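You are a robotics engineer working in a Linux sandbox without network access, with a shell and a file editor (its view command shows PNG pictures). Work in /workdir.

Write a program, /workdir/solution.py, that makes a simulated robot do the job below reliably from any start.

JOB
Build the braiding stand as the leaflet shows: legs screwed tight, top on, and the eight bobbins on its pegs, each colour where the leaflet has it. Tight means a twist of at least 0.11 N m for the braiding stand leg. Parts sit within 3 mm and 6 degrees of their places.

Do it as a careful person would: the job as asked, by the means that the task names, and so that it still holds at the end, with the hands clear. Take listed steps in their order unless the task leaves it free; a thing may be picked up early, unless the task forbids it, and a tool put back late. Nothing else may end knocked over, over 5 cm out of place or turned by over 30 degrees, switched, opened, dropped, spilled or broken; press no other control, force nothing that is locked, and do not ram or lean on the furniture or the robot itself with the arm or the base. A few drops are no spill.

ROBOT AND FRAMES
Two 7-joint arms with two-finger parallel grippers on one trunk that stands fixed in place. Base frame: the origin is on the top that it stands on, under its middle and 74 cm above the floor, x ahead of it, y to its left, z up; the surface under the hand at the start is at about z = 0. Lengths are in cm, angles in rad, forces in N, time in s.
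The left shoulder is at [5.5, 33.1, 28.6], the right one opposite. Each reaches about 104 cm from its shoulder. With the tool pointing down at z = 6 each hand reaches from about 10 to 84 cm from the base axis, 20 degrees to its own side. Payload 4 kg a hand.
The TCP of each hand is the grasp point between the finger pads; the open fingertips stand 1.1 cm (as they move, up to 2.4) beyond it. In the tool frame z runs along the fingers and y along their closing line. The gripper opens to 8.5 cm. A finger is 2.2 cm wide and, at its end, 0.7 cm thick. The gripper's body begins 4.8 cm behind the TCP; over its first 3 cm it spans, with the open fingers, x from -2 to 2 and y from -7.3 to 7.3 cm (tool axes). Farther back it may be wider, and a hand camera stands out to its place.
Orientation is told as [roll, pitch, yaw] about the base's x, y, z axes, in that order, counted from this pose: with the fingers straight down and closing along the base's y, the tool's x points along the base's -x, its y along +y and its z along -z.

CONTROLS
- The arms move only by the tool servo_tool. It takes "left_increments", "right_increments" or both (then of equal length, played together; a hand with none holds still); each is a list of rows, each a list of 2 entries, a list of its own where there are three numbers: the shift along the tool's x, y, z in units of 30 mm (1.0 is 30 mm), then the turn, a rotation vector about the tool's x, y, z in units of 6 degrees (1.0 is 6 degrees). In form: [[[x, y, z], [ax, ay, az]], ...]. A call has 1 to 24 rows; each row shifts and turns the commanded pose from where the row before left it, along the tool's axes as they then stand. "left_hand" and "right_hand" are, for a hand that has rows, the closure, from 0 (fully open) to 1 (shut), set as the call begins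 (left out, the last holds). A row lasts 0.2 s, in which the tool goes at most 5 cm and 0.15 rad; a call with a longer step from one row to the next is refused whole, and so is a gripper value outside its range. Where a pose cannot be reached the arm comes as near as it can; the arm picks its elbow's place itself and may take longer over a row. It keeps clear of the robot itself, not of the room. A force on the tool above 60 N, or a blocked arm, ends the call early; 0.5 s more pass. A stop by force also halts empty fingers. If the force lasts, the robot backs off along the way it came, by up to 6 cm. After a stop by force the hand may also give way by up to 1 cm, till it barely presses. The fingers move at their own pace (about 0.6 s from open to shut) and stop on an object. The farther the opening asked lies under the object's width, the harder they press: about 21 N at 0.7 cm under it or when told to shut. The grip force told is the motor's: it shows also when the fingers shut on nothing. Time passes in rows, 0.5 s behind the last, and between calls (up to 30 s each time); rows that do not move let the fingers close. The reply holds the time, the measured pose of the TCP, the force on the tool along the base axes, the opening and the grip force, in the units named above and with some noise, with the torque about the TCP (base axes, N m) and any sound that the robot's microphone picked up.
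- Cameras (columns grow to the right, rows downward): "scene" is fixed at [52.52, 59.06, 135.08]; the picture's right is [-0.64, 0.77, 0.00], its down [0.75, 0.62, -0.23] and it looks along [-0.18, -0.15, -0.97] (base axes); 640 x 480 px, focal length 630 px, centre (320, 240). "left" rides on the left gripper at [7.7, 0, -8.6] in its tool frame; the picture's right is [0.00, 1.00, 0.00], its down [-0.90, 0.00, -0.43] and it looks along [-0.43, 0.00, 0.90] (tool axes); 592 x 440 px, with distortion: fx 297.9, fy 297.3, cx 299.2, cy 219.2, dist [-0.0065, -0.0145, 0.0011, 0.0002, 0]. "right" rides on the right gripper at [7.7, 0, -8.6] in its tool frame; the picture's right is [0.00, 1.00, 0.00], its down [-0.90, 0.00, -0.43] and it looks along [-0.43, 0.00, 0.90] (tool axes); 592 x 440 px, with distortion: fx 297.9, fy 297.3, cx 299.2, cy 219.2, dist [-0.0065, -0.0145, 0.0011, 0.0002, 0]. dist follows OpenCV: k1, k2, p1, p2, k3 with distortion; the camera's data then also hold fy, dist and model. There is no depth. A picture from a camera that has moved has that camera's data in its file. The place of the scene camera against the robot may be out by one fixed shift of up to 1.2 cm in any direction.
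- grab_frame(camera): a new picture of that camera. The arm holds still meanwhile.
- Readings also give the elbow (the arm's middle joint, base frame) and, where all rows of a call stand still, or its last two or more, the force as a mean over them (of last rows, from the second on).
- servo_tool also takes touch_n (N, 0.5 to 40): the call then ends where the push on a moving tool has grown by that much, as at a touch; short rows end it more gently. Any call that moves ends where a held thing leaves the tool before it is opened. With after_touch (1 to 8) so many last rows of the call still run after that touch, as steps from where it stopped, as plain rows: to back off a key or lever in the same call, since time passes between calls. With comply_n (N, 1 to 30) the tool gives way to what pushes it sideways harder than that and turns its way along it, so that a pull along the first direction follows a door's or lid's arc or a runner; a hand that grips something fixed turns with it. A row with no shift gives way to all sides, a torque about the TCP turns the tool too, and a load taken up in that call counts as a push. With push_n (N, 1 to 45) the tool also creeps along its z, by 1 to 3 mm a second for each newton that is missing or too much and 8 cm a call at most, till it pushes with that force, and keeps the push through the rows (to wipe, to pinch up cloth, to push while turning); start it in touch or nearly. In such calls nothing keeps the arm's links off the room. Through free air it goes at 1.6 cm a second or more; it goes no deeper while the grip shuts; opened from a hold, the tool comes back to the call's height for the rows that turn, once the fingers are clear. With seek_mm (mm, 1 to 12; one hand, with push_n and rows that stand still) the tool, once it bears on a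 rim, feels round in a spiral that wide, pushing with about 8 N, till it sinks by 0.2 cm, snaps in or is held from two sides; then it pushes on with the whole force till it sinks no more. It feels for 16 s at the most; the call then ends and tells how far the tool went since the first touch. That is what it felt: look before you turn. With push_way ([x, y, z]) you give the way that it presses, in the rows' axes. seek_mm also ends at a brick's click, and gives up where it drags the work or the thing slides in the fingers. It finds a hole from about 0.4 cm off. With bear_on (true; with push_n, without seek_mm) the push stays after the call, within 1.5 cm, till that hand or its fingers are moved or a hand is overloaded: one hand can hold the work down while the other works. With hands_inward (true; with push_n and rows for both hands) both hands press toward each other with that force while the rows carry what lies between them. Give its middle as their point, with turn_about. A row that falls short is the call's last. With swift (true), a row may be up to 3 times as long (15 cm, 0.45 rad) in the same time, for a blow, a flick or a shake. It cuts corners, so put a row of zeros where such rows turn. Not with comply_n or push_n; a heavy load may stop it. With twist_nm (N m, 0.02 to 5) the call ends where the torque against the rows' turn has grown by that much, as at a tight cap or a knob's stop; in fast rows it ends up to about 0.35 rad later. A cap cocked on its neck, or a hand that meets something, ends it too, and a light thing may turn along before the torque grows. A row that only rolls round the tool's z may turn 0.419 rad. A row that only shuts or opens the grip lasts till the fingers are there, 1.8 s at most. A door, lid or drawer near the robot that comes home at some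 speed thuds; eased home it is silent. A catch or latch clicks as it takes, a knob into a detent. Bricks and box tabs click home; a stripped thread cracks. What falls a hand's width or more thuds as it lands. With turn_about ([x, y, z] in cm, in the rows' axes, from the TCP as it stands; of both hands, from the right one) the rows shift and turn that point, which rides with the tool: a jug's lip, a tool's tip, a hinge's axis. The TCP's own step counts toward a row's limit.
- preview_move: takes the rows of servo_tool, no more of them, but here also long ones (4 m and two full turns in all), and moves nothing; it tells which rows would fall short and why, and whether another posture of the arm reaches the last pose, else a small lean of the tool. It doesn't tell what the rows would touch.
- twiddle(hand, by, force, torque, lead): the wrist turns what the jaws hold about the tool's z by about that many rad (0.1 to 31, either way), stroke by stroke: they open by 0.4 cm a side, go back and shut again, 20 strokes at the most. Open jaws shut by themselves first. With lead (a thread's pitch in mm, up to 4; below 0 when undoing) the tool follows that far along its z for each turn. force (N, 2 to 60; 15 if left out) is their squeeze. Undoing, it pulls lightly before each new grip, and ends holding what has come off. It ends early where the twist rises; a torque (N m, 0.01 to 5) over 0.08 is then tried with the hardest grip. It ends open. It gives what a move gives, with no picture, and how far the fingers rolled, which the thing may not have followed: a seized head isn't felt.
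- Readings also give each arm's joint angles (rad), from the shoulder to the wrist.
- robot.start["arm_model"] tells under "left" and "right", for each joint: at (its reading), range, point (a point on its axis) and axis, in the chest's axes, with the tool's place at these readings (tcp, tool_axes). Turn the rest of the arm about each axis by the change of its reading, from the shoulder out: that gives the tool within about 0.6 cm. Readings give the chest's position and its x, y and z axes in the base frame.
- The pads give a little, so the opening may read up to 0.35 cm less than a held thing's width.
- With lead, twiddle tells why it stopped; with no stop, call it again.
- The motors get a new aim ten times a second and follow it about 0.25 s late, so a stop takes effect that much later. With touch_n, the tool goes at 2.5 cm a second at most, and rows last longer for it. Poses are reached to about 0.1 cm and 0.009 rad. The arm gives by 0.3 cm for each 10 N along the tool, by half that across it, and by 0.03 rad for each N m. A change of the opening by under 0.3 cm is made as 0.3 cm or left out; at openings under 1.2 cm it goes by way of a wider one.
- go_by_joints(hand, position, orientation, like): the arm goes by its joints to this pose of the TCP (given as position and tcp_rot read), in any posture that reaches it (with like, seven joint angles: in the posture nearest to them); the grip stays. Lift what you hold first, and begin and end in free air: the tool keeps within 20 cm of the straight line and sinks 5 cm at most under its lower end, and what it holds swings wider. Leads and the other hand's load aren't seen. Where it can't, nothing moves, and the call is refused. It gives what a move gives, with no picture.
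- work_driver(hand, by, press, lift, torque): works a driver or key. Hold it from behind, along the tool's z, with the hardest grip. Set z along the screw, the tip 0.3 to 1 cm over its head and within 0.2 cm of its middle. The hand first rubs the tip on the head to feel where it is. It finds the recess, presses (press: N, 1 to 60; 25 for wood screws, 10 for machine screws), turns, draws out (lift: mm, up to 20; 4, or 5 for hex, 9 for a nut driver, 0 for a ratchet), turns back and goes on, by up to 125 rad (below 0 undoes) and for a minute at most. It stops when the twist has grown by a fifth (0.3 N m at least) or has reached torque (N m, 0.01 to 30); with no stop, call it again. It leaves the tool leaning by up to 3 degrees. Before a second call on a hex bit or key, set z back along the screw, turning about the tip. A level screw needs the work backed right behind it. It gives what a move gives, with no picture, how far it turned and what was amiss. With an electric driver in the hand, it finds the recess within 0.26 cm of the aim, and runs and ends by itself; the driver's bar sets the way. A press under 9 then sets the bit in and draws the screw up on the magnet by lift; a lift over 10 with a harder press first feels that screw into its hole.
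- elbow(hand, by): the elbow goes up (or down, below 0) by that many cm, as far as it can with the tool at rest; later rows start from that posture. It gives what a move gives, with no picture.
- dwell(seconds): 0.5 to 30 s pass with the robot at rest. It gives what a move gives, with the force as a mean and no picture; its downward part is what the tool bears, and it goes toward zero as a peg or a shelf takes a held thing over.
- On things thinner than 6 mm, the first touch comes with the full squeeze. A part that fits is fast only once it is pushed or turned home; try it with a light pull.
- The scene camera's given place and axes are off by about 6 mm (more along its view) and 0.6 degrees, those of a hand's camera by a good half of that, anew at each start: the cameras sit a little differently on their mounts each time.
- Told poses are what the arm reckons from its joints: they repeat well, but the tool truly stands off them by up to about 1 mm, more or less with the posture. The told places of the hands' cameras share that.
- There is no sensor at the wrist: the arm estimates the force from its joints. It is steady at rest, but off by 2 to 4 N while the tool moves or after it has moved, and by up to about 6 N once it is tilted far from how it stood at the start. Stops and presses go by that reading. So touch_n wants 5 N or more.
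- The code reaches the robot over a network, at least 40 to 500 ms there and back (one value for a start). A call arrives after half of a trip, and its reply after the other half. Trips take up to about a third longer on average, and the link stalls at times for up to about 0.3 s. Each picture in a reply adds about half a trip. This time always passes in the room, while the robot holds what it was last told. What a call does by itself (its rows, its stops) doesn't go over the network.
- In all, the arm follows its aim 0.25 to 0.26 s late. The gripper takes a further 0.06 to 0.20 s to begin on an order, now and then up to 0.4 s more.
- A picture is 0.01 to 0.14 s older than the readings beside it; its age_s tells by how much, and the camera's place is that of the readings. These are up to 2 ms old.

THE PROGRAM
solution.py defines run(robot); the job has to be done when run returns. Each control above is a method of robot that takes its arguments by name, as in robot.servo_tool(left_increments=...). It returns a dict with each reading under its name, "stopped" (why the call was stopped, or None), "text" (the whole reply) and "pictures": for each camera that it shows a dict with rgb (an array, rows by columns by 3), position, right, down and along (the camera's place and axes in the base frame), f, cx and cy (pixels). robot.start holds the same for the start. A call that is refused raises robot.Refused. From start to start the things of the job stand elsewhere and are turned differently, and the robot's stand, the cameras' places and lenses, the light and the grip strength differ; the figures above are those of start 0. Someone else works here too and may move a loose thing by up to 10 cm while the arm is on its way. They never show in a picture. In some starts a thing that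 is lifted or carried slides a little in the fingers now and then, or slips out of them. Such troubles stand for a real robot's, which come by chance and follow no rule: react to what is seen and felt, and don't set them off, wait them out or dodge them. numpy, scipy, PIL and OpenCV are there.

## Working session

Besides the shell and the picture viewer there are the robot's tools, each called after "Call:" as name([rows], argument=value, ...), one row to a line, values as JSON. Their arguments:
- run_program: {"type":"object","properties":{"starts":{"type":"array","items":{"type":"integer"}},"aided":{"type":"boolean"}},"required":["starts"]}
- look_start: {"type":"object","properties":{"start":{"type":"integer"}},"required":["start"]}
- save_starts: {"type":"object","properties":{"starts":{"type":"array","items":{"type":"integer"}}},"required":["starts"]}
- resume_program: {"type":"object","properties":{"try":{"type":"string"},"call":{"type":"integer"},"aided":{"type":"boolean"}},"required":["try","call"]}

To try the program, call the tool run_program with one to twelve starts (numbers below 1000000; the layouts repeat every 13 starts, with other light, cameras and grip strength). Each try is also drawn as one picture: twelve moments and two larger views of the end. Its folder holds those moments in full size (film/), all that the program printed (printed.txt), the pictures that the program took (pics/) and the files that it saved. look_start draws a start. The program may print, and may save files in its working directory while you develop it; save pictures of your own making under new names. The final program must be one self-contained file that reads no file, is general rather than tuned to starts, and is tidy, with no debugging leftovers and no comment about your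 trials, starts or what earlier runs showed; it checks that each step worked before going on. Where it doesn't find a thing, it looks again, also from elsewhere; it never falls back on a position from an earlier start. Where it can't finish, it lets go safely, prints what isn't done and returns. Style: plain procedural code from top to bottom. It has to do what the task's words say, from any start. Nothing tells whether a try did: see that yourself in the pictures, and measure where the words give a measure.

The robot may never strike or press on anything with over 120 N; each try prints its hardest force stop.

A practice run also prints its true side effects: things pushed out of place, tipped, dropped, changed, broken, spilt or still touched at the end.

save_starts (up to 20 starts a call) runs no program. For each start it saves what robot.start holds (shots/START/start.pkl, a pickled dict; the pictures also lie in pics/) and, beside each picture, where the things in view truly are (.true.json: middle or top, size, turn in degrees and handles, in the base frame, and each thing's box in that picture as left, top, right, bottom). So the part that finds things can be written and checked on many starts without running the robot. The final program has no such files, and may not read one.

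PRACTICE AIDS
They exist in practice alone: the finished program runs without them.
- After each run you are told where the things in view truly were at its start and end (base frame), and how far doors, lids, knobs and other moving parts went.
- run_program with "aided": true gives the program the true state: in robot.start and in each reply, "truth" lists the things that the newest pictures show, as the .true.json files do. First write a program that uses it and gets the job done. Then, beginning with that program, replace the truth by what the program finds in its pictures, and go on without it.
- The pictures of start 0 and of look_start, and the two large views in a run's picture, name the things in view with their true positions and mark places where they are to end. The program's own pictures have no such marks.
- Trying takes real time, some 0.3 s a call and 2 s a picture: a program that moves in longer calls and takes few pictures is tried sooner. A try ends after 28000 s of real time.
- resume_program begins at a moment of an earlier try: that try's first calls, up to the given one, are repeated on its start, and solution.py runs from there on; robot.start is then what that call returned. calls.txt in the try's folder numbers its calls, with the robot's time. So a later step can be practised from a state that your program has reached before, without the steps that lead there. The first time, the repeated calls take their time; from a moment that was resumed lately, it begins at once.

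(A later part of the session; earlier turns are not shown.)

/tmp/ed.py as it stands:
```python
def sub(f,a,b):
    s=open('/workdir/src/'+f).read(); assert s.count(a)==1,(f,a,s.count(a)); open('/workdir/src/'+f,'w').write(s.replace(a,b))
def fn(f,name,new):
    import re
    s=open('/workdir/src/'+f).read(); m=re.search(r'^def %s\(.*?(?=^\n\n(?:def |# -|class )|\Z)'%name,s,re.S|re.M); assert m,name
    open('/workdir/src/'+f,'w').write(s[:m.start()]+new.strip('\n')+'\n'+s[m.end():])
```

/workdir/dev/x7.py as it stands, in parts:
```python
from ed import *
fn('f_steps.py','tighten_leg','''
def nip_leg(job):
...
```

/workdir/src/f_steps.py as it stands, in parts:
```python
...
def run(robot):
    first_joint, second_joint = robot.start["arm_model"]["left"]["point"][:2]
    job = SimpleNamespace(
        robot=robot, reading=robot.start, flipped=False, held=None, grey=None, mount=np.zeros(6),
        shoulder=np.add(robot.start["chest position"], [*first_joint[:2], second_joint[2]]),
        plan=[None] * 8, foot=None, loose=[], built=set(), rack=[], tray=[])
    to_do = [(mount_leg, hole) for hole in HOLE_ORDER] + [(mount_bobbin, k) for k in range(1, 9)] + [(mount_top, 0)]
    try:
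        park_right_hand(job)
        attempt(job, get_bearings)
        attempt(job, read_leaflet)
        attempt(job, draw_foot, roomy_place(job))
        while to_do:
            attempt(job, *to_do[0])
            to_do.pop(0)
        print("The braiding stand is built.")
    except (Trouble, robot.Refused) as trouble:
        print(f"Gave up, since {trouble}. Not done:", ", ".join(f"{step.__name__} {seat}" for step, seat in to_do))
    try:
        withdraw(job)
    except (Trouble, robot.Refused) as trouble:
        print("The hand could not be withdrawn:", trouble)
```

View /workdir/v/a.png

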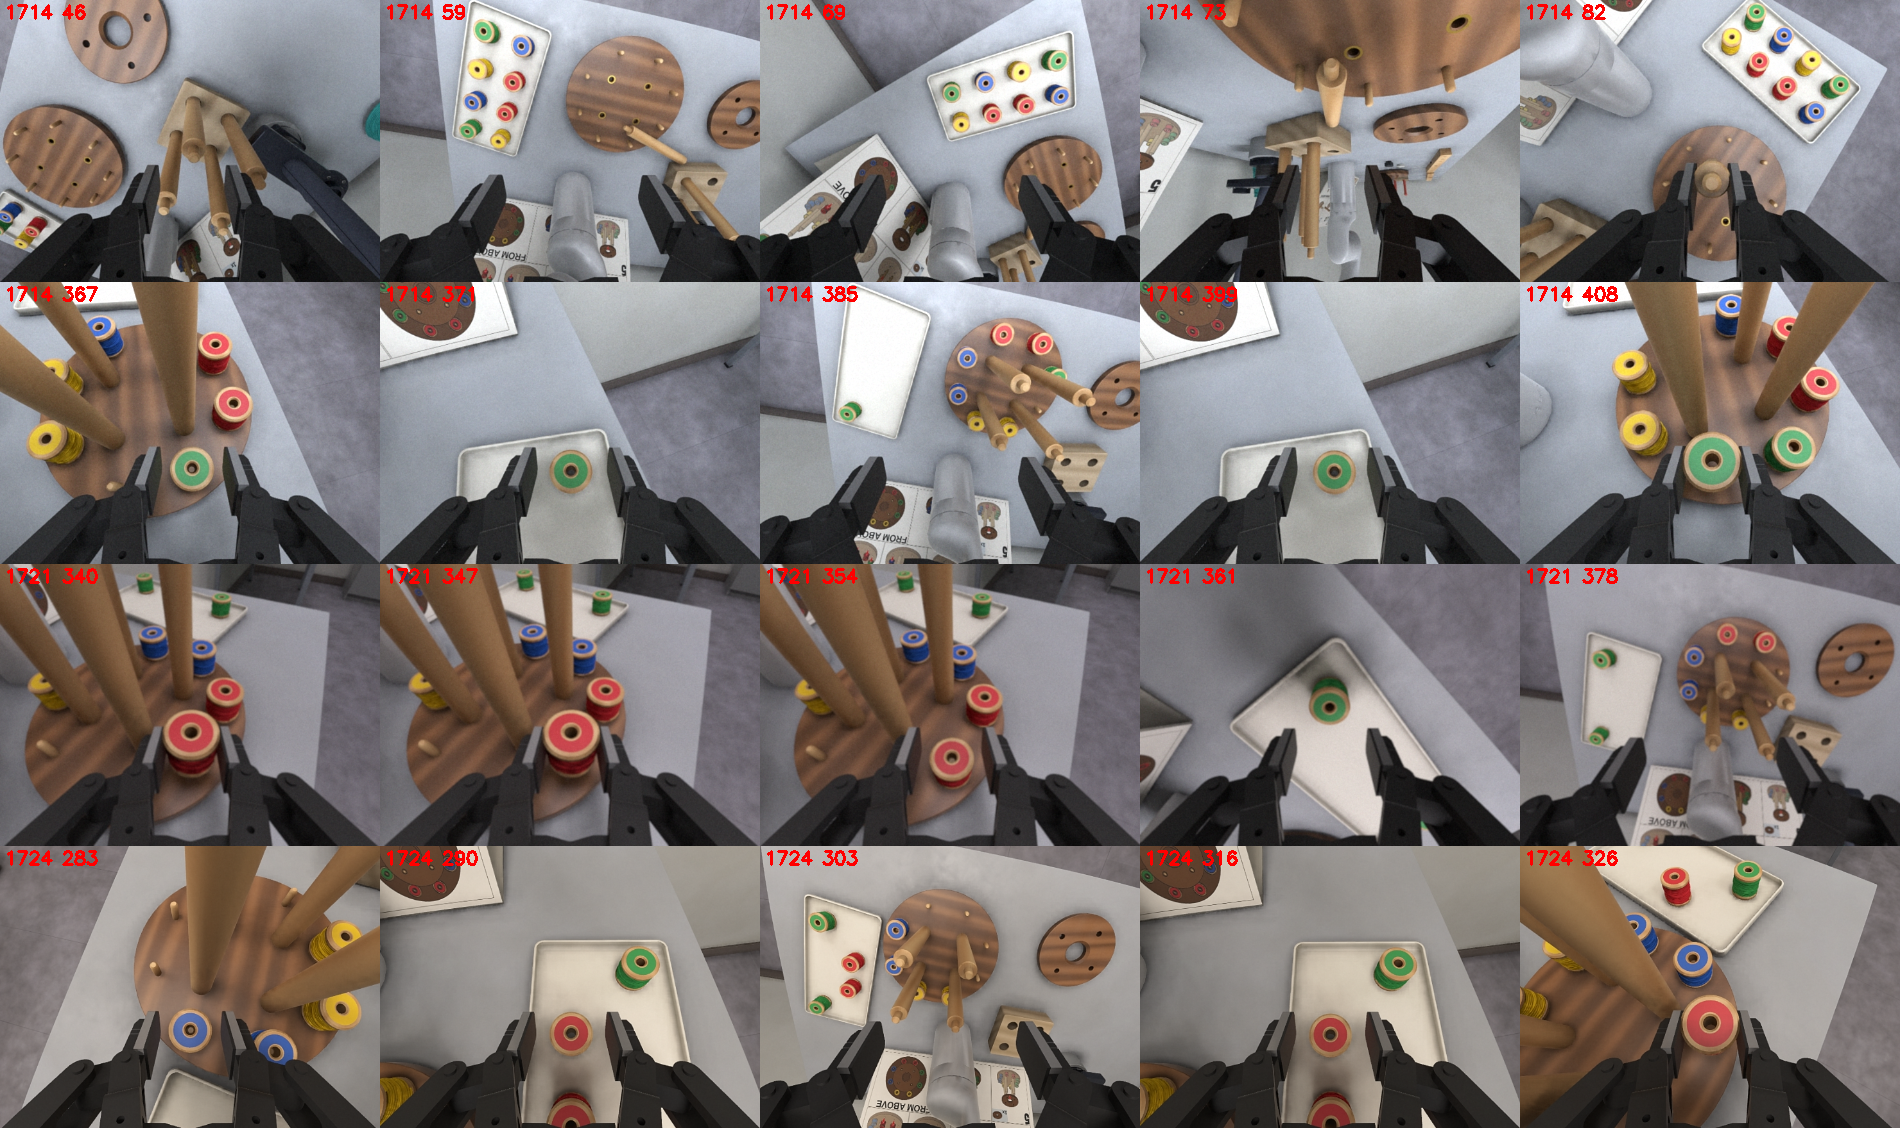

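```bash
cd /workdir/dev; cat > x8.py <<'EOF'
from ed import *
sub('f_steps.py','''        print(f"Gave up, since {trouble}. Not done:", ", ".join(f"{step.__name__} {seat}" for step, seat in to_do))
''','''        legs, bobbins = ([step for step, _ in to_do].count(kind) for kind in (mount_leg, mount_bobbin))
        print(f"Gave up, since {trouble}. Not done: {legs} of the legs, {bobbins} of the bobbins and the top.")
''')
EOF
python x8.py; cat inject.py; cd ..; python dev/build.py dev leg=1 only=legs lo=7 hi=24 seed=5
```

```text
import numpy as np, pickle
from types import SimpleNamespace as NS
def install(g,R,args):
    """args: key=value; slips leg=1 bobbin=2 top=1 ; only=legs ; lie=1 (lay a bobbin down) ; putback=1"""
    opt=dict(a.split('=') for a in args)
    rng=np.random.default_rng(int(abs(R.start['pictures']['left']['rgb'][::7,::7].astype(int).sum()))%100000+int(opt.get('seed',0)))
    picks={'leg':set(rng.permutation(4)[:int(opt.get('leg',0))]),'bobbin':set(1+rng.permutation(8)[:int(opt.get('bobbin',0))]),'top':set(range(int(opt.get('top',0))))}
    backs={'leg':{int(rng.integers(4))},'bobbin':{1+int(rng.integers(8))},'top':{0}} if 'putback' in opt else {}
    if rng.random()<0.5: backs={}
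    moves={}
    if 'move' in opt:
        for k in rng.permutation(4)[:int(opt['move'])]: moves[[('leg',int(rng.integers(4))),('leg',int(rng.integers(4))),('bobbin',1+int(rng.integers(8))),('top',0)][k]]=['rack','foot','tray','top'][k]
    st=NS(rows=None,step=None,injected=0,back=False,surveys=0)
    attempt=g['attempt']
    def att(job,step,*d):
        name=step.__name__[6:]; st.surveys=0; st.injected=0
        if opt.get('only')=='legs' and name in('bobbin','top'): return
        if opt.get('only')=='nobobbins' and name=='bobbin': return
        if opt.get('only')=='bobbins' and name in('leg','top'): return
        st.arm=name in picks and d[0] in picks[name]; st.back=name in backs and d[0] in backs[name]; st.step=(name,d[0] if name in picks else None)
        if name=='top' and getattr(st,'failed',0): return
        if st.step in moves:
            what=moves[st.step]; d3=g['heading'](rng.uniform(0,7))*rng.uniform(3,10); d3[0]=abs(d3[0])*(1 if what in('rack',) else np.sign(d3[0])*0.6); print('!! move',what,d3.round(1),st.step)
            for t in job.loose:
                if t.part.name=={'rack':'leg','tray':'bobbin','top':'top','foot':''}[what]: t.place=t.place+d3
            if what=='rack': job.rack=[p+d3 for p in job.rack]
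            if what=='tray': job.tray=[p+d3 for p in job.tray]
            if what=='foot': job.foot.place=job.foot.place+d3
        try: return attempt(job,step,*d)
        except g['Trouble'] as t:
            if name not in('leg','bobbin') or job.held or getattr(st,'failed',0)>1: raise
            print('!! FAILED',st.step); st.failed=getattr(st,'failed',0)+1
    g['attempt']=att
    send=g['send']
    def snd(job,rows,hand='left',**o):
        if job.held and st.arm and not o:
            if st.rows is None: st.rows=int(rng.uniform(float(opt.get('lo',3)),float(opt.get('hi',20))))
            if st.rows<len(rows):
                if st.rows: send(job,rows[:st.rows])
                w=job.held.part.width; th=g['load'](job)
                print('!! slip of',st.step,'at',g['middle'](th).round(1),'tilt',np.degrees(np.arccos(th.axes[2,2].clip(-1,1))).round())
                send(job,[g['STILL']],left_hand=1-(w+0.7)/8.5); send(job,[g['STILL']]*2)
                z=g['tool_pose'](job)[0][2]
                job.reading=dict(job.reading,stopped='the held thing left the tool (injected)',left_opening=w-0.8); st.arm=False; st.rows=None; st.injected=1
                return False
            st.rows-=len(rows)
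        return send(job,rows,hand,**o)
    g['send']=snd
    tighten=g['tighten_leg']
    def tl(job,hole):
        if getattr(st,'skip',0): st.skip=0; return
        return tighten(job,hole)
    g['tighten_leg']=tl
    insert=g['insert']
    def ins(job,*a):
        if st.back:
            st.back=False; print('!! put back',st.step); g['put_back'](job); raise g['Trouble']('injected put back')
        return insert(job,*a)
    g['insert']=ins
    survey=g['survey']
    def sur(job,*a):
        try: return survey(job,*a)
        except g['Trouble'] as t:
            if 'cannot find' in str(t):
                tr=R.grab_frame(camera='scene').get('truth',[]); kit=[x for x in tr if x['name'].startswith('braiding')]
                print('!! scene:',[(x['name'][-6:],x['centre'],x['tilt']) for x in kit if x['tilt'] or x['centre'][2]<0 or x['name'].endswith('top')])
                st.surveys+=1
                if st.surveys>=2 or any(x['centre'][2]<-20 and x['name'].endswith(st.step[0]) for x in kit):
                    if st.step[0]=='bobbin':
                        k=next(k for k in g['open_pegs'](job) if g['lacking'](job,g['BOBBIN'],job.plan[k])); print('!! FAKING',k); job.built.add(('bobbin',k))
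                    elif st.step[0]=='leg': print('!! FAKING',st.step); job.built.add(st.step); st.failed=1; st.skip=1
                    else: raise SystemExit('lost')
            raise
    g['survey']=sur
1519 lines
unused: ['_run']
twice: set()
```

Call:
run_program(starts=[660,661,662,663,664,665,666,667,668,669,670,671], aided=true)

```text
start 660: the program ran to its end; ended at 603 s after 187 calls; force stops 0; side effects: none; picture: runs/028_start660/film.png
truly, at the start (base frame, cm): braiding stand foot middle [24.1, 32.8, 2.3], turned 90.0 degrees; braiding stand top middle [29.5, 7.3, 0.8], turned 100.0 degrees; braiding bobbin middle [19.7, 59.5, 2.1], turned 83.0 degrees; braiding bobbin middle [32.0, 51.4, 2.1], turned 123.0 degrees; braiding bobbin middle [26.3, 58.7, 2.1], turned 163.0 degrees; braiding bobbin middle [12.4, 53.7, 2.1], turned -157.0 degrees; braiding bobbin middle [32.8, 57.9, 2.1], turned -117.0 degrees; braiding bobbin middle [13.2, 60.3, 2.1], turned -77.0 degrees; braiding bobbin middle [18.9, 52.9, 2.1], turned -37.0 degrees; braiding bobbin middle [25.5, 52.1, 2.1], turned 3.0 degrees; braiding stand leg middle [12.7, 9.7, 11.1], turned 93.0 degrees; braiding stand leg middle [6.3, 9.3, 11.1], turned 93.0 degrees; bobbin tray middle [22.6, 55.8, 0.7], turned 83.0 degrees; stand leg rack middle [9.3, 12.7, 2.2], turned 93.0 degrees; swift knob middle [23.0, -30.5, 1.0], turned 90.0 degrees; swift arm middle [38.5, -35.5, 1.0], turned 87.0 degrees
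truly, at the end (base frame, cm): braiding stand foot middle [27.1, 31.6, 2.3], turned 89.0 degrees; braiding stand top middle [29.5, 7.3, 0.8], turned 100.0 degrees; braiding bobbin middle [19.7, 59.5, 2.1], turned 83.0 degrees; braiding bobbin middle [32.0, 51.4, 2.1], turned 123.0 degrees; braiding bobbin middle [26.3, 58.7, 2.1], turned 163.0 degrees; braiding bobbin middle [12.4, 53.7, 2.1], turned -157.0 degrees; braiding bobbin middle [32.8, 57.9, 2.1], turned -117.0 degrees; braiding bobbin middle [13.2, 60.3, 2.1], turned -77.0 degrees; braiding bobbin middle [18.9, 52.9, 2.1], turned -37.0 degrees; braiding bobbin middle [25.5, 52.1, 2.1], turned 3.0 degrees; braiding stand leg middle [23.4, 35.3, 11.4], turned -170.0 degrees; braiding stand leg middle [30.7, 27.9, 11.4], turned 122.0 degrees; braiding stand leg middle [30.8, 35.2, 11.4], turned -170.0 degrees; braiding stand leg middle [23.3, 27.9, 11.4], turned -153.0 degrees; bobbin tray middle [22.6, 55.8, 0.7], turned 83.0 degrees; swift arm middle [38.5, -35.5, 1.0], turned 87.0 degrees
!! slip of ('leg', 2) at [15.2 22.2 17.5] tilt 0.0
Trouble in mount_leg: the arm stopped on its way: the held thing left the tool (injected)
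The braiding stand is built.

start 661: the program ran to its end; ended at 668 s after 264 calls; force stops 0; side effects: none; picture: runs/028_start661/film.png
truly, at the start (base frame, cm): braiding stand foot middle [27.9, 28.1, 2.3], turned 89.0 degrees; braiding stand top middle [32.0, -0.5, 0.8], turned 98.0 degrees; braiding bobbin middle [25.6, 56.7, 2.1], turned 79.0 degrees; braiding bobbin middle [37.3, 47.7, 2.1], turned 119.0 degrees; braiding bobbin middle [32.0, 55.4, 2.1], turned 159.0 degrees; braiding bobbin middle [17.8, 51.4, 2.1], turned -161.0 degrees; braiding bobbin middle [38.5, 54.2, 2.1], turned -121.0 degrees; braiding bobbin middle [19.1, 57.9, 2.1], turned -81.0 degrees; braiding bobbin middle [24.3, 50.2, 2.1], turned -41.0 degrees; braiding bobbin middle [30.8, 48.9, 2.1], turned -1.0 degrees; braiding stand leg middle [16.4, 1.7, 11.1], turned 98.0 degrees; braiding stand leg middle [10.1, 0.7, 11.1], turned 98.0 degrees; braiding stand leg middle [15.5, 8.0, 11.1], turned 98.0 degrees; braiding stand leg middle [9.2, 7.1, 11.1], turned 98.0 degrees; bobbin tray middle [28.2, 52.8, 0.7], turned 79.0 degrees; stand leg rack middle [12.8, 4.4, 2.2], turned 98.0 degrees
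truly, at the end (base frame, cm): braiding stand foot middle [30.4, 26.9, 2.3], turned 89.0 degrees; braiding stand top middle [32.0, -0.5, 0.8], turned 99.0 degrees; braiding bobbin middle [25.6, 56.7, 2.1], turned 79.0 degrees; braiding bobbin middle [37.3, 47.7, 2.1], turned 119.0 degrees; braiding bobbin middle [32.0, 55.4, 2.1], turned 159.0 degrees; braiding bobbin middle [17.8, 51.4, 2.1], turned -161.0 degrees; braiding bobbin middle [38.5, 54.2, 2.1], turned -121.0 degrees; braiding bobbin middle [19.1, 57.9, 2.1], turned -81.0 degrees; braiding bobbin middle [24.3, 50.2, 2.1], turned -41.0 degrees; braiding bobbin middle [30.8, 48.9, 2.1], turned -1.0 degrees; braiding stand leg middle [26.8, 30.6, 11.4], turned 180.0 degrees; braiding stand leg middle [20.1, 4.7, 1.1], turned -170.0 degrees; braiding stand leg middle [34.1, 30.5, 11.4], turned -179.0 degrees; braiding stand leg middle [26.7, 23.3, 11.4], turned 143.0 degrees; bobbin tray middle [28.2, 52.8, 0.7], turned 79.0 degrees; swift arm middle [38.5, -40.5, 1.0], turned 87.0 degrees
!! slip of ('leg', 2) at [20.3 14.4 17.3] tilt 0.0
Trouble in mount_leg: the arm stopped on its way: the held thing left the tool (injected)
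Trouble in mount_leg: the hand cannot get at a leg
Trouble in mount_leg: the hand cannot get at a leg
Trouble in mount_leg: the hand cannot get at a leg
Trouble in mount_leg: the hand cannot get at a leg
Trouble in mount_leg: the hand cannot get at a leg
Trouble in mount_leg: the hand cannot get at a leg
Trouble in mount_leg: the hand cannot get at a leg
Trouble in mount_leg: the hand cannot get at a leg
Trouble in mount_leg: the hand cannot get at a leg
!! FAILED ('leg', 3)
The braiding stand is built.

start 662: the program ran to its end; ended at 772 s after 290 calls; force stops 0; side effects: none; picture: runs/028_start662/film.png
truly, at the start (base frame, cm): braiding stand foot middle [24.5, 38.0, 2.3], turned 90.0 degrees; braiding stand top middle [31.4, 12.6, 0.8], turned 108.0 degrees; braiding bobbin middle [14.6, 62.3, 2.1], turned 90.0 degrees; braiding bobbin middle [27.8, 55.7, 2.1], turned 130.0 degrees; braiding bobbin middle [21.2, 62.3, 2.1], turned 170.0 degrees; braiding bobbin middle [8.0, 55.8, 2.1], turned -150.0 degrees; braiding bobbin middle [27.8, 62.3, 2.1], turned -110.0 degrees; braiding bobbin middle [8.0, 62.4, 2.1], turned -70.0 degrees; braiding bobbin middle [14.6, 55.7, 2.1], turned -30.0 degrees; braiding bobbin middle [21.2, 55.7, 2.1], turned 10.0 degrees; braiding stand leg middle [12.6, 10.8, 11.1], turned 74.0 degrees; braiding stand leg middle [6.4, 12.5, 11.1], turned 74.0 degrees; braiding stand leg middle [14.3, 16.9, 11.1], turned 74.0 degrees; braiding stand leg middle [8.2, 18.7, 11.1], turned 74.0 degrees; bobbin tray middle [17.9, 59.0, 0.7], turned 90.0 degrees; stand leg rack middle [10.4, 14.7, 2.2], turned 74.0 degrees
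truly, at the end (base frame, cm): braiding stand foot middle [25.9, 38.8, 2.3], turned 90.0 degrees; braiding stand top middle [31.9, 12.6, 0.8], turned 109.0 degrees; braiding bobbin middle [14.6, 62.3, 2.1], turned 90.0 degrees; braiding bobbin middle [27.8, 55.7, 2.1], turned 130.0 degrees; braiding bobbin middle [21.2, 62.3, 2.1], turned 170.0 degrees; braiding bobbin middle [8.1, 55.8, 2.1], turned -150.0 degrees; braiding bobbin middle [27.8, 62.3, 2.1], turned -110.0 degrees; braiding bobbin middle [8.0, 62.4, 2.1], turned -70.0 degrees; braiding bobbin middle [14.6, 55.7, 2.1], turned -30.0 degrees; braiding bobbin middle [21.2, 55.7, 2.1], turned 10.0 degrees; braiding stand leg middle [22.3, 42.5, 11.4], turned -143.0 degrees; braiding stand leg middle [22.2, 35.1, 11.4], turned 175.0 degrees; braiding stand leg middle [29.6, 42.4, 11.4], turned -171.0 degrees; braiding stand leg middle [29.6, 35.1, 11.4], turned -176.0 degrees; bobbin tray middle [17.9, 59.0, 0.7], turned 90.0 degrees; swift arm middle [38.4, -30.5, 1.0], turned 87.0 degrees
!! slip of ('leg', 1) at [16.4 12.3 18.8] tilt 0.0
Trouble in mount_leg: the arm stopped on its way: the held thing left the tool (injected)
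Trouble in mount_leg: the leg does not sit where it belongs
Trouble in mount_leg: the leg needs another grip
The braiding stand is built.

start 663: the program ran to its end; ended at 626 s after 205 calls; force stops 0; side effects: none; picture: runs/028_start663/film.png
truly, at the start (base frame, cm): braiding stand foot middle [24.5, 38.0, 2.3], turned 90.0 degrees; braiding stand top middle [30.7, 10.9, 0.8], turned 98.0 degrees; braiding bobbin middle [16.6, 64.6, 2.1], turned 103.0 degrees; braiding bobbin middle [31.0, 61.1, 2.1], turned 143.0 degrees; braiding bobbin middle [23.1, 66.1, 2.1], turned -177.0 degrees; braiding bobbin middle [11.6, 56.8, 2.1], turned -137.0 degrees; braiding bobbin middle [29.5, 67.5, 2.1], turned -97.0 degrees; braiding bobbin middle [10.2, 63.2, 2.1], turned -57.0 degrees; braiding bobbin middle [18.1, 58.2, 2.1], turned -17.0 degrees; braiding bobbin middle [24.5, 59.6, 2.1], turned 23.0 degrees; braiding stand leg middle [13.9, 15.0, 11.1], turned 111.0 degrees; braiding stand leg middle [7.9, 12.7, 11.1], turned 111.0 degrees; braiding stand leg middle [11.5, 21.0, 11.1], turned 111.0 degrees; braiding stand leg middle [5.6, 18.7, 11.1], turned 111.0 degrees; bobbin tray middle [20.6, 62.1, 0.7], turned 103.0 degrees
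truly, at the end (base frame, cm): braiding stand foot middle [27.1, 39.0, 2.3], turned 83.0 degrees; braiding stand top middle [30.8, 10.9, 0.8], turned 98.0 degrees; braiding bobbin middle [16.6, 64.6, 2.1], turned 103.0 degrees; braiding bobbin middle [31.0, 61.1, 2.1], turned 143.0 degrees; braiding bobbin middle [23.1, 66.1, 2.1], turned -177.0 degrees; braiding bobbin middle [11.6, 56.8, 2.1], turned -137.0 degrees; braiding bobbin middle [29.5, 67.5, 2.1], turned -97.0 degrees; braiding bobbin middle [10.2, 63.2, 2.1], turned -57.0 degrees; braiding bobbin middle [18.1, 58.2, 2.1], turned -17.0 degrees; braiding bobbin middle [24.5, 59.6, 2.1], turned 23.0 degrees; braiding stand leg middle [23.9, 43.0, 11.4], turned 156.0 degrees; braiding stand leg middle [31.2, 42.2, 11.4], turned -123.0 degrees; braiding stand leg middle [23.0, 35.7, 11.4], turned -149.0 degrees; braiding stand leg middle [30.3, 34.9, 11.4], turned -117.0 degrees; bobbin tray middle [20.6, 62.1, 0.7], turned 103.0 degrees; swift arm middle [38.5, -30.5, 1.0], turned 87.0 degrees
!! slip of ('leg', 1) at [15.5 18.  18.8] tilt 0.0
Trouble in mount_leg: the arm stopped on its way: the held thing left the tool (injected)
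The braiding stand is built.

start 664: the program ran to its end; ended at 658 s after 197 calls; force stops 0; side effects: none; picture: runs/028_start664/film.png
truly, at the start (base frame, cm): braiding stand foot middle [24.5, 38.0, 2.3], turned 90.0 degrees; braiding stand top middle [32.3, 10.6, 0.8], turned 106.0 degrees; braiding bobbin middle [26.3, 64.7, 2.1], turned 83.0 degrees; braiding bobbin middle [38.6, 56.7, 2.1], turned 123.0 degrees; braiding bobbin middle [32.8, 64.0, 2.1], turned 163.0 degrees; braiding bobbin middle [18.9, 59.0, 2.1], turned -157.0 degrees; braiding bobbin middle [39.4, 63.2, 2.1], turned -117.0 degrees; braiding bobbin middle [19.7, 65.5, 2.1], turned -77.0 degrees; braiding bobbin middle [25.5, 58.2, 2.1], turned -37.0 degrees; braiding bobbin middle [32.0, 57.4, 2.1], turned 3.0 degrees; braiding stand leg middle [15.7, 12.0, 11.1], turned 102.0 degrees; braiding stand leg middle [9.4, 10.7, 11.1], turned 102.0 degrees; braiding stand leg middle [14.3, 18.3, 11.1], turned 102.0 degrees; braiding stand leg middle [8.1, 16.9, 11.1], turned 102.0 degrees; bobbin tray middle [29.2, 61.1, 0.7], turned 83.0 degrees; stand leg rack middle [11.9, 14.5, 2.2], turned 102.0 degrees
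truly, at the end (base frame, cm): braiding stand foot middle [27.1, 39.4, 2.3], turned 89.0 degrees; braiding stand top middle [32.4, 10.6, 0.8], turned 105.0 degrees; braiding bobbin middle [26.3, 64.7, 2.1], turned 83.0 degrees; braiding bobbin middle [38.6, 56.7, 2.1], turned 123.0 degrees; braiding bobbin middle [32.8, 64.0, 2.1], turned 163.0 degrees; braiding bobbin middle [18.9, 59.0, 2.1], turned -157.0 degrees; braiding bobbin middle [39.4, 63.2, 2.1], turned -117.0 degrees; braiding bobbin middle [19.7, 65.5, 2.1], turned -77.0 degrees; braiding bobbin middle [25.5, 58.2, 2.1], turned -37.0 degrees; braiding bobbin middle [32.0, 57.4, 2.1], turned 3.0 degrees; braiding stand leg middle [23.5, 43.1, 11.4], turned 58.0 degrees; braiding stand leg middle [30.9, 43.0, 11.4], turned -127.0 degrees; braiding stand leg middle [23.4, 35.8, 11.4], turned -165.0 degrees; braiding stand leg middle [30.8, 35.6, 11.4], turned -130.0 degrees; bobbin tray middle [29.2, 61.1, 0.7], turned 83.0 degrees; swift arm middle [38.5, -30.5, 1.0], turned 87.0 degrees
!! slip of ('leg', 1) at [18.5 16.  18.3] tilt 2.0
Trouble in mount_leg: the arm stopped on its way: the held thing left the tool (injected)
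The braiding stand is built.

start 665: the program ran to its end; ended at 580 s after 178 calls; force stops 0; side effects: none; picture: runs/028_start665/film.png
truly, at the start (base frame, cm): braiding stand foot middle [28.1, 34.4, 2.3], turned 91.0 degrees; braiding stand top middle [32.5, 9.5, 0.8], turned 116.0 degrees; braiding bobbin middle [21.1, 59.6, 2.1], turned 89.0 degrees; braiding bobbin middle [34.2, 52.8, 2.1], turned 129.0 degrees; braiding bobbin middle [27.7, 59.5, 2.1], turned 169.0 degrees; braiding bobbin middle [14.4, 53.0, 2.1], turned -151.0 degrees; braiding bobbin middle [34.3, 59.4, 2.1], turned -111.0 degrees; braiding bobbin middle [14.5, 59.6, 2.1], turned -71.0 degrees; braiding bobbin middle [21.0, 53.0, 2.1], turned -31.0 degrees; braiding bobbin middle [27.6, 52.9, 2.1], turned 9.0 degrees; braiding stand leg middle [15.8, 9.1, 11.1], turned 104.0 degrees; braiding stand leg middle [9.6, 7.5, 11.1], turned 104.0 degrees; braiding stand leg middle [14.2, 15.3, 11.1], turned 104.0 degrees; braiding stand leg middle [8.0, 13.7, 11.1], turned 104.0 degrees; bobbin tray middle [24.3, 56.2, 0.7], turned 89.0 degrees; stand leg rack middle [11.9, 11.4, 2.2], turned 104.0 degrees
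truly, at the end (base frame, cm): braiding stand foot middle [29.6, 34.9, 2.3], turned 86.0 degrees; braiding stand top middle [32.5, 9.5, 0.8], turned 116.0 degrees; braiding bobbin middle [21.1, 59.6, 2.1], turned 89.0 degrees; braiding bobbin middle [34.2, 52.8, 2.1], turned 129.0 degrees; braiding bobbin middle [27.7, 59.5, 2.1], turned 169.0 degrees; braiding bobbin middle [14.4, 53.0, 2.1], turned -151.0 degrees; braiding bobbin middle [34.3, 59.4, 2.1], turned -111.0 degrees; braiding bobbin middle [14.5, 59.6, 2.1], turned -71.0 degrees; braiding bobbin middle [21.0, 53.0, 2.1], turned -31.0 degrees; braiding bobbin middle [27.6, 52.9, 2.1], turned 9.0 degrees; braiding stand leg middle [26.1, 38.8, 11.4], turned -162.0 degrees; braiding stand leg middle [33.0, 31.0, 11.4], turned 153.0 degrees; braiding stand leg middle [33.5, 38.3, 11.4], turned -169.0 degrees; braiding stand leg middle [25.6, 31.5, 11.4], turned -145.0 degrees; bobbin tray middle [24.3, 56.2, 0.7], turned 89.0 degrees; swift arm middle [38.5, -35.5, 1.0], turned 87.0 degrees
!! slip of ('leg', 2) at [25.9 31.6 16.3] tilt 0.0
Trouble in mount_leg: the arm stopped on its way: the held thing left the tool (injected)
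The braiding stand is built.

start 666: the program ran to its end; ended at 637 s after 263 calls; force stops 0; side effects: none; picture: runs/028_start666/film.png
truly, at the start (base frame, cm): braiding stand foot middle [26.5, 38.5, 2.3], turned 91.0 degrees; braiding stand top middle [30.4, 9.3, 0.8], turned 128.0 degrees; braiding bobbin middle [23.3, 64.4, 2.1], turned 92.0 degrees; braiding bobbin middle [36.7, 58.3, 2.1], turned 132.0 degrees; braiding bobbin middle [29.8, 64.7, 2.1], turned 172.0 degrees; braiding bobbin middle [16.9, 57.6, 2.1], turned -148.0 degrees; braiding bobbin middle [36.4, 64.9, 2.1], turned -108.0 degrees; braiding bobbin middle [16.7, 64.2, 2.1], turned -68.0 degrees; braiding bobbin middle [23.5, 57.8, 2.1], turned -28.0 degrees; braiding bobbin middle [30.1, 58.1, 2.1], turned 12.0 degrees; braiding stand leg middle [11.4, 14.1, 11.1], turned 95.0 degrees; braiding stand leg middle [5.0, 13.6, 11.1], turned 95.0 degrees; braiding stand leg middle [10.9, 20.5, 11.1], turned 95.0 degrees; braiding stand leg middle [4.5, 20.0, 11.1], turned 95.0 degrees; bobbin tray middle [26.7, 61.3, 0.7], turned 92.0 degrees; stand leg rack middle [8.0, 17.0, 2.2], turned 95.0 degrees
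truly, at the end (base frame, cm): braiding stand foot middle [27.6, 38.7, 2.3], turned 82.0 degrees; braiding stand top middle [30.4, 9.3, 0.8], turned 128.0 degrees; braiding bobbin middle [23.3, 64.4, 2.1], turned 92.0 degrees; braiding bobbin middle [36.7, 58.3, 2.1], turned 132.0 degrees; braiding bobbin middle [29.8, 64.7, 2.1], turned 172.0 degrees; braiding bobbin middle [16.9, 57.6, 2.1], turned -148.0 degrees; braiding bobbin middle [36.4, 64.9, 2.1], turned -108.0 degrees; braiding bobbin middle [16.7, 64.2, 2.1], turned -68.0 degrees; braiding bobbin middle [23.5, 57.8, 2.1], turned -28.0 degrees; braiding bobbin middle [30.1, 58.1, 2.1], turned 12.0 degrees; braiding stand leg middle [24.4, 42.8, 11.4], turned -157.0 degrees; braiding stand leg middle [31.7, 41.8, 11.4], turned -158.0 degrees; braiding stand leg middle [23.4, 35.5, 11.4], turned -157.0 degrees; braiding stand leg middle [0.3, 26.7, 1.1], turned -180.0 degrees; bobbin tray middle [26.7, 61.3, 0.7], turned 92.0 degrees; swift arm middle [38.5, -30.5, 1.0], turned 87.0 degrees
!! slip of ('leg', 3) at [ 7.2 20.4 18.6] tilt 1.0
Trouble in mount_leg: the arm stopped on its way: the held thing left the tool (injected)
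Trouble in mount_leg: the hand cannot get at a leg
Trouble in mount_leg: the hand cannot get at a leg
Trouble in mount_leg: the hand cannot get at a leg
Trouble in mount_leg: the hand cannot get at a leg
Trouble in mount_leg: the hand cannot get at a leg
Trouble in mount_leg: the hand cannot get at a leg
Trouble in mount_leg: the hand cannot get at a leg
Trouble in mount_leg: the hand cannot get at a leg
!! FAILED ('leg', 3)
The braiding stand is built.

start 667: the program ran to its end; ended at 730 s after 263 calls; force stops 0; side effects: none; picture: runs/028_start667/film.png
truly, at the start (base frame, cm): braiding stand foot middle [24.6, 39.4, 2.3], turned 90.0 degrees; braiding stand top middle [30.8, 10.3, 0.8], turned 111.0 degrees; braiding bobbin middle [20.2, 65.5, 2.1], turned 93.0 degrees; braiding bobbin middle [33.7, 59.6, 2.1], turned 133.0 degrees; braiding bobbin middle [26.8, 65.9, 2.1], turned 173.0 degrees; braiding bobbin middle [13.9, 58.6, 2.1], turned -147.0 degrees; braiding bobbin middle [33.4, 66.2, 2.1], turned -107.0 degrees; braiding bobbin middle [13.6, 65.2, 2.1], turned -67.0 degrees; braiding bobbin middle [20.5, 59.0, 2.1], turned -27.0 degrees; braiding bobbin middle [27.1, 59.3, 2.1], turned 13.0 degrees; braiding stand leg middle [16.2, 10.9, 11.1], turned 92.0 degrees; braiding stand leg middle [9.8, 10.7, 11.1], turned 92.0 degrees; braiding stand leg middle [16.0, 17.3, 11.1], turned 92.0 degrees; braiding stand leg middle [9.6, 17.1, 11.1], turned 92.0 degrees; stand leg rack middle [12.9, 14.0, 2.2], turned 92.0 degrees; bobbin tray middle [23.7, 62.4, 0.7], turned 93.0 degrees
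truly, at the end (base frame, cm): braiding stand foot middle [26.2, 40.2, 2.3], turned 89.0 degrees; braiding stand top middle [30.8, 10.3, 0.8], turned 111.0 degrees; braiding bobbin middle [20.2, 65.5, 2.1], turned 93.0 degrees; braiding bobbin middle [33.7, 59.6, 2.1], turned 133.0 degrees; braiding bobbin middle [26.8, 65.9, 2.1], turned 173.0 degrees; braiding bobbin middle [13.9, 58.6, 2.1], turned -147.0 degrees; braiding bobbin middle [33.4, 66.2, 2.1], turned -107.0 degrees; braiding bobbin middle [13.6, 65.2, 2.1], turned -67.0 degrees; braiding bobbin middle [20.5, 59.0, 2.1], turned -27.0 degrees; braiding bobbin middle [27.1, 59.3, 2.1], turned 13.0 degrees; braiding stand leg middle [13.0, 23.6, 1.1], turned 72.0 degrees; braiding stand leg middle [29.9, 43.8, 11.4], turned -136.0 degrees; braiding stand leg middle [22.5, 43.9, 11.4], turned -151.0 degrees; braiding stand leg middle [22.5, 36.6, 11.4], turned -152.0 degrees; bobbin tray middle [23.7, 62.4, 0.7], turned 93.0 degrees; swift arm middle [38.5, -30.5, 1.0], turned 87.0 degrees
!! slip of ('leg', 1) at [23.5 19.8 18.1] tilt 2.0
Trouble in mount_leg: the arm stopped on its way: the held thing left the tool (injected)
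Trouble in mount_leg: the hand cannot get at a leg
Trouble in mount_leg: the hand cannot get at a leg
Trouble in mount_leg: the hand cannot get at a leg
Trouble in mount_leg: the hand cannot get at a leg
Trouble in mount_leg: the hand cannot get at a leg
Trouble in mount_leg: the hand cannot get at a leg
Trouble in mount_leg: the hand cannot get at a leg
Trouble in mount_leg: the hand cannot get at a leg
Trouble in mount_leg: the hand cannot get at a leg
!! FAILED ('leg', 3)
The braiding stand is built.

start 668: the program ran to its end; ended at 571 s after 208 calls; force stops 0; side effects: none; picture: runs/028_start668/film.png
truly, at the start (base frame, cm): braiding stand foot middle [24.1, 33.2, 2.3], turned 89.0 degrees; braiding stand top middle [34.4, 7.4, 0.8], turned 109.0 degrees; braiding bobbin middle [13.8, 60.6, 2.1], turned 81.0 degrees; braiding bobbin middle [25.7, 51.9, 2.1], turned 121.0 degrees; braiding bobbin middle [20.3, 59.5, 2.1], turned 161.0 degrees; braiding bobbin middle [6.2, 55.1, 2.1], turned -159.0 degrees; braiding bobbin middle [26.8, 58.5, 2.1], turned -119.0 degrees; braiding bobbin middle [7.3, 61.7, 2.1], turned -79.0 degrees; braiding bobbin middle [12.7, 54.1, 2.1], turned -39.0 degrees; braiding bobbin middle [19.2, 53.0, 2.1], turned 1.0 degrees; braiding stand leg middle [16.2, 7.7, 11.1], turned 84.0 degrees; braiding stand leg middle [9.9, 8.4, 11.1], turned 84.0 degrees; braiding stand leg middle [16.9, 14.1, 11.1], turned 84.0 degrees; braiding stand leg middle [10.5, 14.7, 11.1], turned 84.0 degrees; stand leg rack middle [13.4, 11.2, 2.2], turned 84.0 degrees; bobbin tray middle [16.5, 56.8, 0.7], turned 81.0 degrees
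truly, at the end (base frame, cm): braiding stand foot middle [27.2, 32.0, 2.3], turned 88.0 degrees; braiding stand top middle [34.4, 7.4, 0.8], turned 109.0 degrees; braiding bobbin middle [13.8, 60.6, 2.1], turned 81.0 degrees; braiding bobbin middle [25.7, 51.9, 2.1], turned 121.0 degrees; braiding bobbin middle [20.3, 59.5, 2.1], turned 161.0 degrees; braiding bobbin middle [6.2, 55.1, 2.1], turned -159.0 degrees; braiding bobbin middle [26.8, 58.5, 2.1], turned -119.0 degrees; braiding bobbin middle [7.3, 61.7, 2.1], turned -79.0 degrees; braiding bobbin middle [12.7, 54.1, 2.1], turned -39.0 degrees; braiding bobbin middle [19.2, 53.0, 2.1], turned 1.0 degrees; braiding stand leg middle [31.0, 35.5, 11.4], turned -177.0 degrees; braiding stand leg middle [16.2, 22.9, 3.6], turned -170.0 degrees; braiding stand leg middle [23.6, 35.8, 11.4], turned 178.0 degrees; braiding stand leg middle [30.7, 28.1, 11.4], turned 174.0 degrees; bobbin tray middle [16.5, 56.8, 0.7], turned 81.0 degrees; swift arm middle [38.5, -35.5, 1.0], turned 87.0 degrees
!! slip of ('leg', 2) at [16.7 15.5 17.8] tilt 2.0
Trouble in mount_leg: the arm stopped on its way: the held thing left the tool (injected)
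!! scene: [('nd top', [34.4, 7.4, 0.8], 0), ('nd leg', [13.8, 21.4, 9.3], 61)]
Trouble in mount_leg: cannot find a leg
!! scene: [('nd top', [34.4, 7.4, 0.8], 0), ('nd leg', [14.0, 21.6, 9.0], 63)]
!! FAKING ('leg', 2)
Trouble in mount_leg: cannot find a leg
The braiding stand is built.

start 669: the program ran to its end; ended at 686 s after 272 calls; force stops 0; side effects: none; picture: runs/028_start669/film.png
truly, at the start (base frame, cm): braiding stand foot middle [27.2, 38.4, 2.3], turned 93.0 degrees; braiding stand top middle [31.8, 13.6, 0.8], turned 109.0 degrees; braiding bobbin middle [16.6, 64.7, 2.1], turned 96.0 degrees; braiding bobbin middle [30.4, 59.4, 2.1], turned 136.0 degrees; braiding bobbin middle [23.2, 65.3, 2.1], turned 176.0 degrees; braiding bobbin middle [10.7, 57.4, 2.1], turned -144.0 degrees; braiding bobbin middle [29.8, 66.0, 2.1], turned -104.0 degrees; braiding bobbin middle [10.1, 64.0, 2.1], turned -64.0 degrees; braiding bobbin middle [17.3, 58.1, 2.1], turned -24.0 degrees; braiding bobbin middle [23.9, 58.8, 2.1], turned 16.0 degrees; braiding stand leg middle [14.4, 12.0, 11.1], turned 75.0 degrees; braiding stand leg middle [8.2, 13.6, 11.1], turned 75.0 degrees; braiding stand leg middle [16.0, 18.1, 11.1], turned 75.0 degrees; braiding stand leg middle [9.9, 19.8, 11.1], turned 75.0 degrees; braiding stand leaflet middle [-11.1, 50.5, 13.3], turned 91.0 degrees; bobbin tray middle [20.3, 61.7, 0.7], turned 96.0 degrees
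truly, at the end (base frame, cm): braiding stand foot middle [29.4, 37.0, 2.3], turned 85.0 degrees; braiding stand top middle [31.8, 13.6, 0.8], turned 109.0 degrees; braiding bobbin middle [16.6, 64.7, 2.1], turned 96.0 degrees; braiding bobbin middle [30.4, 59.4, 2.1], turned 136.0 degrees; braiding bobbin middle [23.2, 65.3, 2.1], turned 176.0 degrees; braiding bobbin middle [10.7, 57.4, 2.1], turned -144.0 degrees; braiding bobbin middle [29.8, 66.0, 2.1], turned -104.0 degrees; braiding bobbin middle [10.1, 64.0, 2.1], turned -64.0 degrees; braiding bobbin middle [17.3, 58.1, 2.1], turned -24.0 degrees; braiding bobbin middle [23.9, 58.8, 2.1], turned 16.0 degrees; braiding stand leg middle [26.0, 41.0, 11.4], turned -174.0 degrees; braiding stand leg middle [33.4, 40.4, 11.4], turned -158.0 degrees; braiding stand leg middle [19.3, 28.6, 4.4], turned -61.0 degrees; braiding stand leg middle [25.4, 33.7, 11.4], turned 173.0 degrees; bobbin tray middle [20.3, 61.7, 0.7], turned 96.0 degrees; swift arm middle [38.5, -30.5, 1.0], turned 87.0 degrees
!! slip of ('leg', 0) at [29.  34.9 16.9] tilt 0.0
Trouble in mount_leg: the arm stopped on its way: the held thing left the tool (injected)
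Trouble in mount_leg: the hand cannot get at a leg
Trouble in mount_leg: the hand cannot get at a leg
Trouble in mount_leg: the hand cannot get at a leg
Trouble in mount_leg: the hand cannot get at a leg
Trouble in mount_leg: the hand cannot get at a leg
Trouble in mount_leg: the hand cannot get at a leg
Trouble in mount_leg: the hand cannot get at a leg
Trouble in mount_leg: the hand cannot get at a leg
Trouble in mount_leg: the hand cannot get at a leg
!! FAILED ('leg', 3)
The braiding stand is built.

start 670: the program ran to its end; ended at 699 s after 232 calls; force stops 0; side effects: none; picture: runs/028_start670/film.png
truly, at the start (base frame, cm): braiding stand foot middle [24.5, 38.0, 2.3], turned 90.0 degrees; braiding stand top middle [31.1, 10.7, 0.8], turned 112.0 degrees; braiding bobbin middle [19.2, 64.9, 2.1], turned 103.0 degrees; braiding bobbin middle [33.5, 61.3, 2.1], turned 143.0 degrees; braiding bobbin middle [25.7, 66.3, 2.1], turned -177.0 degrees; braiding bobbin middle [14.2, 57.0, 2.1], turned -137.0 degrees; braiding bobbin middle [32.1, 67.7, 2.1], turned -97.0 degrees; braiding bobbin middle [12.8, 63.4, 2.1], turned -57.0 degrees; braiding bobbin middle [20.7, 58.4, 2.1], turned -17.0 degrees; braiding bobbin middle [27.1, 59.9, 2.1], turned 23.0 degrees; braiding stand leg middle [15.1, 11.9, 11.1], turned 108.0 degrees; braiding stand leg middle [9.0, 9.9, 11.1], turned 108.0 degrees; braiding stand leg middle [13.1, 18.0, 11.1], turned 108.0 degrees; braiding stand leg middle [7.0, 16.0, 11.1], turned 108.0 degrees; stand leg rack middle [11.0, 14.0, 2.2], turned 108.0 degrees; bobbin tray middle [23.2, 62.4, 0.7], turned 103.0 degrees
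truly, at the end (base frame, cm): braiding stand foot middle [27.4, 39.4, 2.3], turned 89.0 degrees; braiding stand top middle [31.1, 10.7, 0.8], turned 112.0 degrees; braiding bobbin middle [19.2, 64.9, 2.1], turned 103.0 degrees; braiding bobbin middle [33.5, 61.3, 2.1], turned 143.0 degrees; braiding bobbin middle [25.7, 66.3, 2.1], turned -177.0 degrees; braiding bobbin middle [14.2, 57.0, 2.1], turned -137.0 degrees; braiding bobbin middle [32.1, 67.7, 2.1], turned -97.0 degrees; braiding bobbin middle [12.8, 63.4, 2.1], turned -57.0 degrees; braiding bobbin middle [20.7, 58.4, 2.1], turned -17.0 degrees; braiding bobbin middle [27.1, 59.9, 2.1], turned 23.0 degrees; braiding stand leg middle [23.8, 43.2, 11.4], turned -147.0 degrees; braiding stand leg middle [31.1, 43.0, 11.4], turned -128.0 degrees; braiding stand leg middle [23.6, 35.8, 11.4], turned 104.0 degrees; braiding stand leg middle [31.0, 35.7, 11.4], turned -125.0 degrees; bobbin tray middle [23.2, 62.4, 0.7], turned 103.0 degrees; swift arm middle [38.5, -30.5, 1.0], turned 87.0 degrees
!! slip of ('leg', 2) at [23.8 35.9 16.4] tilt 0.0
Trouble in mount_leg: the arm stopped on its way: the held thing left the tool (injected)
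Trouble in mount_leg: the leg needs another grip
The braiding stand is built.

start 671: the program ran to its end; ended at 735 s after 232 calls; force stops 0; side effects: none; picture: runs/028_start671/film.png
truly, at the start (base frame, cm): braiding stand foot middle [24.5, 38.0, 2.3], turned 90.0 degrees; braiding stand top middle [32.4, 11.3, 0.8], turned 104.0 degrees; braiding bobbin middle [16.7, 64.6, 2.1], turned 82.0 degrees; braiding bobbin middle [28.9, 56.3, 2.1], turned 122.0 degrees; braiding bobbin middle [23.3, 63.7, 2.1], turned 162.0 degrees; braiding bobbin middle [9.3, 59.0, 2.1], turned -158.0 degrees; braiding bobbin middle [29.8, 62.8, 2.1], turned -118.0 degrees; braiding bobbin middle [10.2, 65.6, 2.1], turned -78.0 degrees; braiding bobbin middle [15.8, 58.1, 2.1], turned -38.0 degrees; braiding bobbin middle [22.4, 57.2, 2.1], turned 2.0 degrees; braiding stand leg middle [13.7, 13.8, 11.1], turned 89.0 degrees; braiding stand leg middle [7.3, 14.0, 11.1], turned 89.0 degrees; braiding stand leg middle [13.8, 20.2, 11.1], turned 89.0 degrees; braiding stand leg middle [7.4, 20.4, 11.1], turned 89.0 degrees; bobbin tray middle [19.6, 60.9, 0.7], turned 82.0 degrees
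truly, at the end (base frame, cm): braiding stand foot middle [27.8, 39.2, 2.3], turned 91.0 degrees; braiding stand top middle [32.4, 11.3, 0.8], turned 104.0 degrees; braiding bobbin middle [16.7, 64.6, 2.1], turned 82.0 degrees; braiding bobbin middle [28.9, 56.3, 2.1], turned 122.0 degrees; braiding bobbin middle [23.3, 63.7, 2.1], turned 162.0 degrees; braiding bobbin middle [9.3, 59.0, 2.1], turned -158.0 degrees; braiding bobbin middle [29.8, 62.8, 2.1], turned -118.0 degrees; braiding bobbin middle [10.2, 65.6, 2.1], turned -78.0 degrees; braiding bobbin middle [15.8, 58.1, 2.1], turned -38.0 degrees; braiding bobbin middle [22.4, 57.2, 2.1], turned 2.0 degrees; braiding stand leg middle [24.0, 42.8, 11.4], turned -149.0 degrees; braiding stand leg middle [24.1, 35.5, 11.4], turned -146.0 degrees; braiding stand leg middle [31.4, 42.9, 11.4], turned -161.0 degrees; braiding stand leg middle [31.5, 35.5, 11.4], turned 120.0 degrees; bobbin tray middle [19.6, 60.9, 0.7], turned 82.0 degrees; swift arm middle [38.5, -30.5, 1.0], turned 87.0 degrees
!! slip of ('leg', 3) at [25.  26.8 17.2] tilt 4.0
Trouble in mount_leg: the arm stopped on its way: the held thing left the tool (injected)
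Trouble in mount_leg: the leg needs another grip
The braiding stand is built.
```

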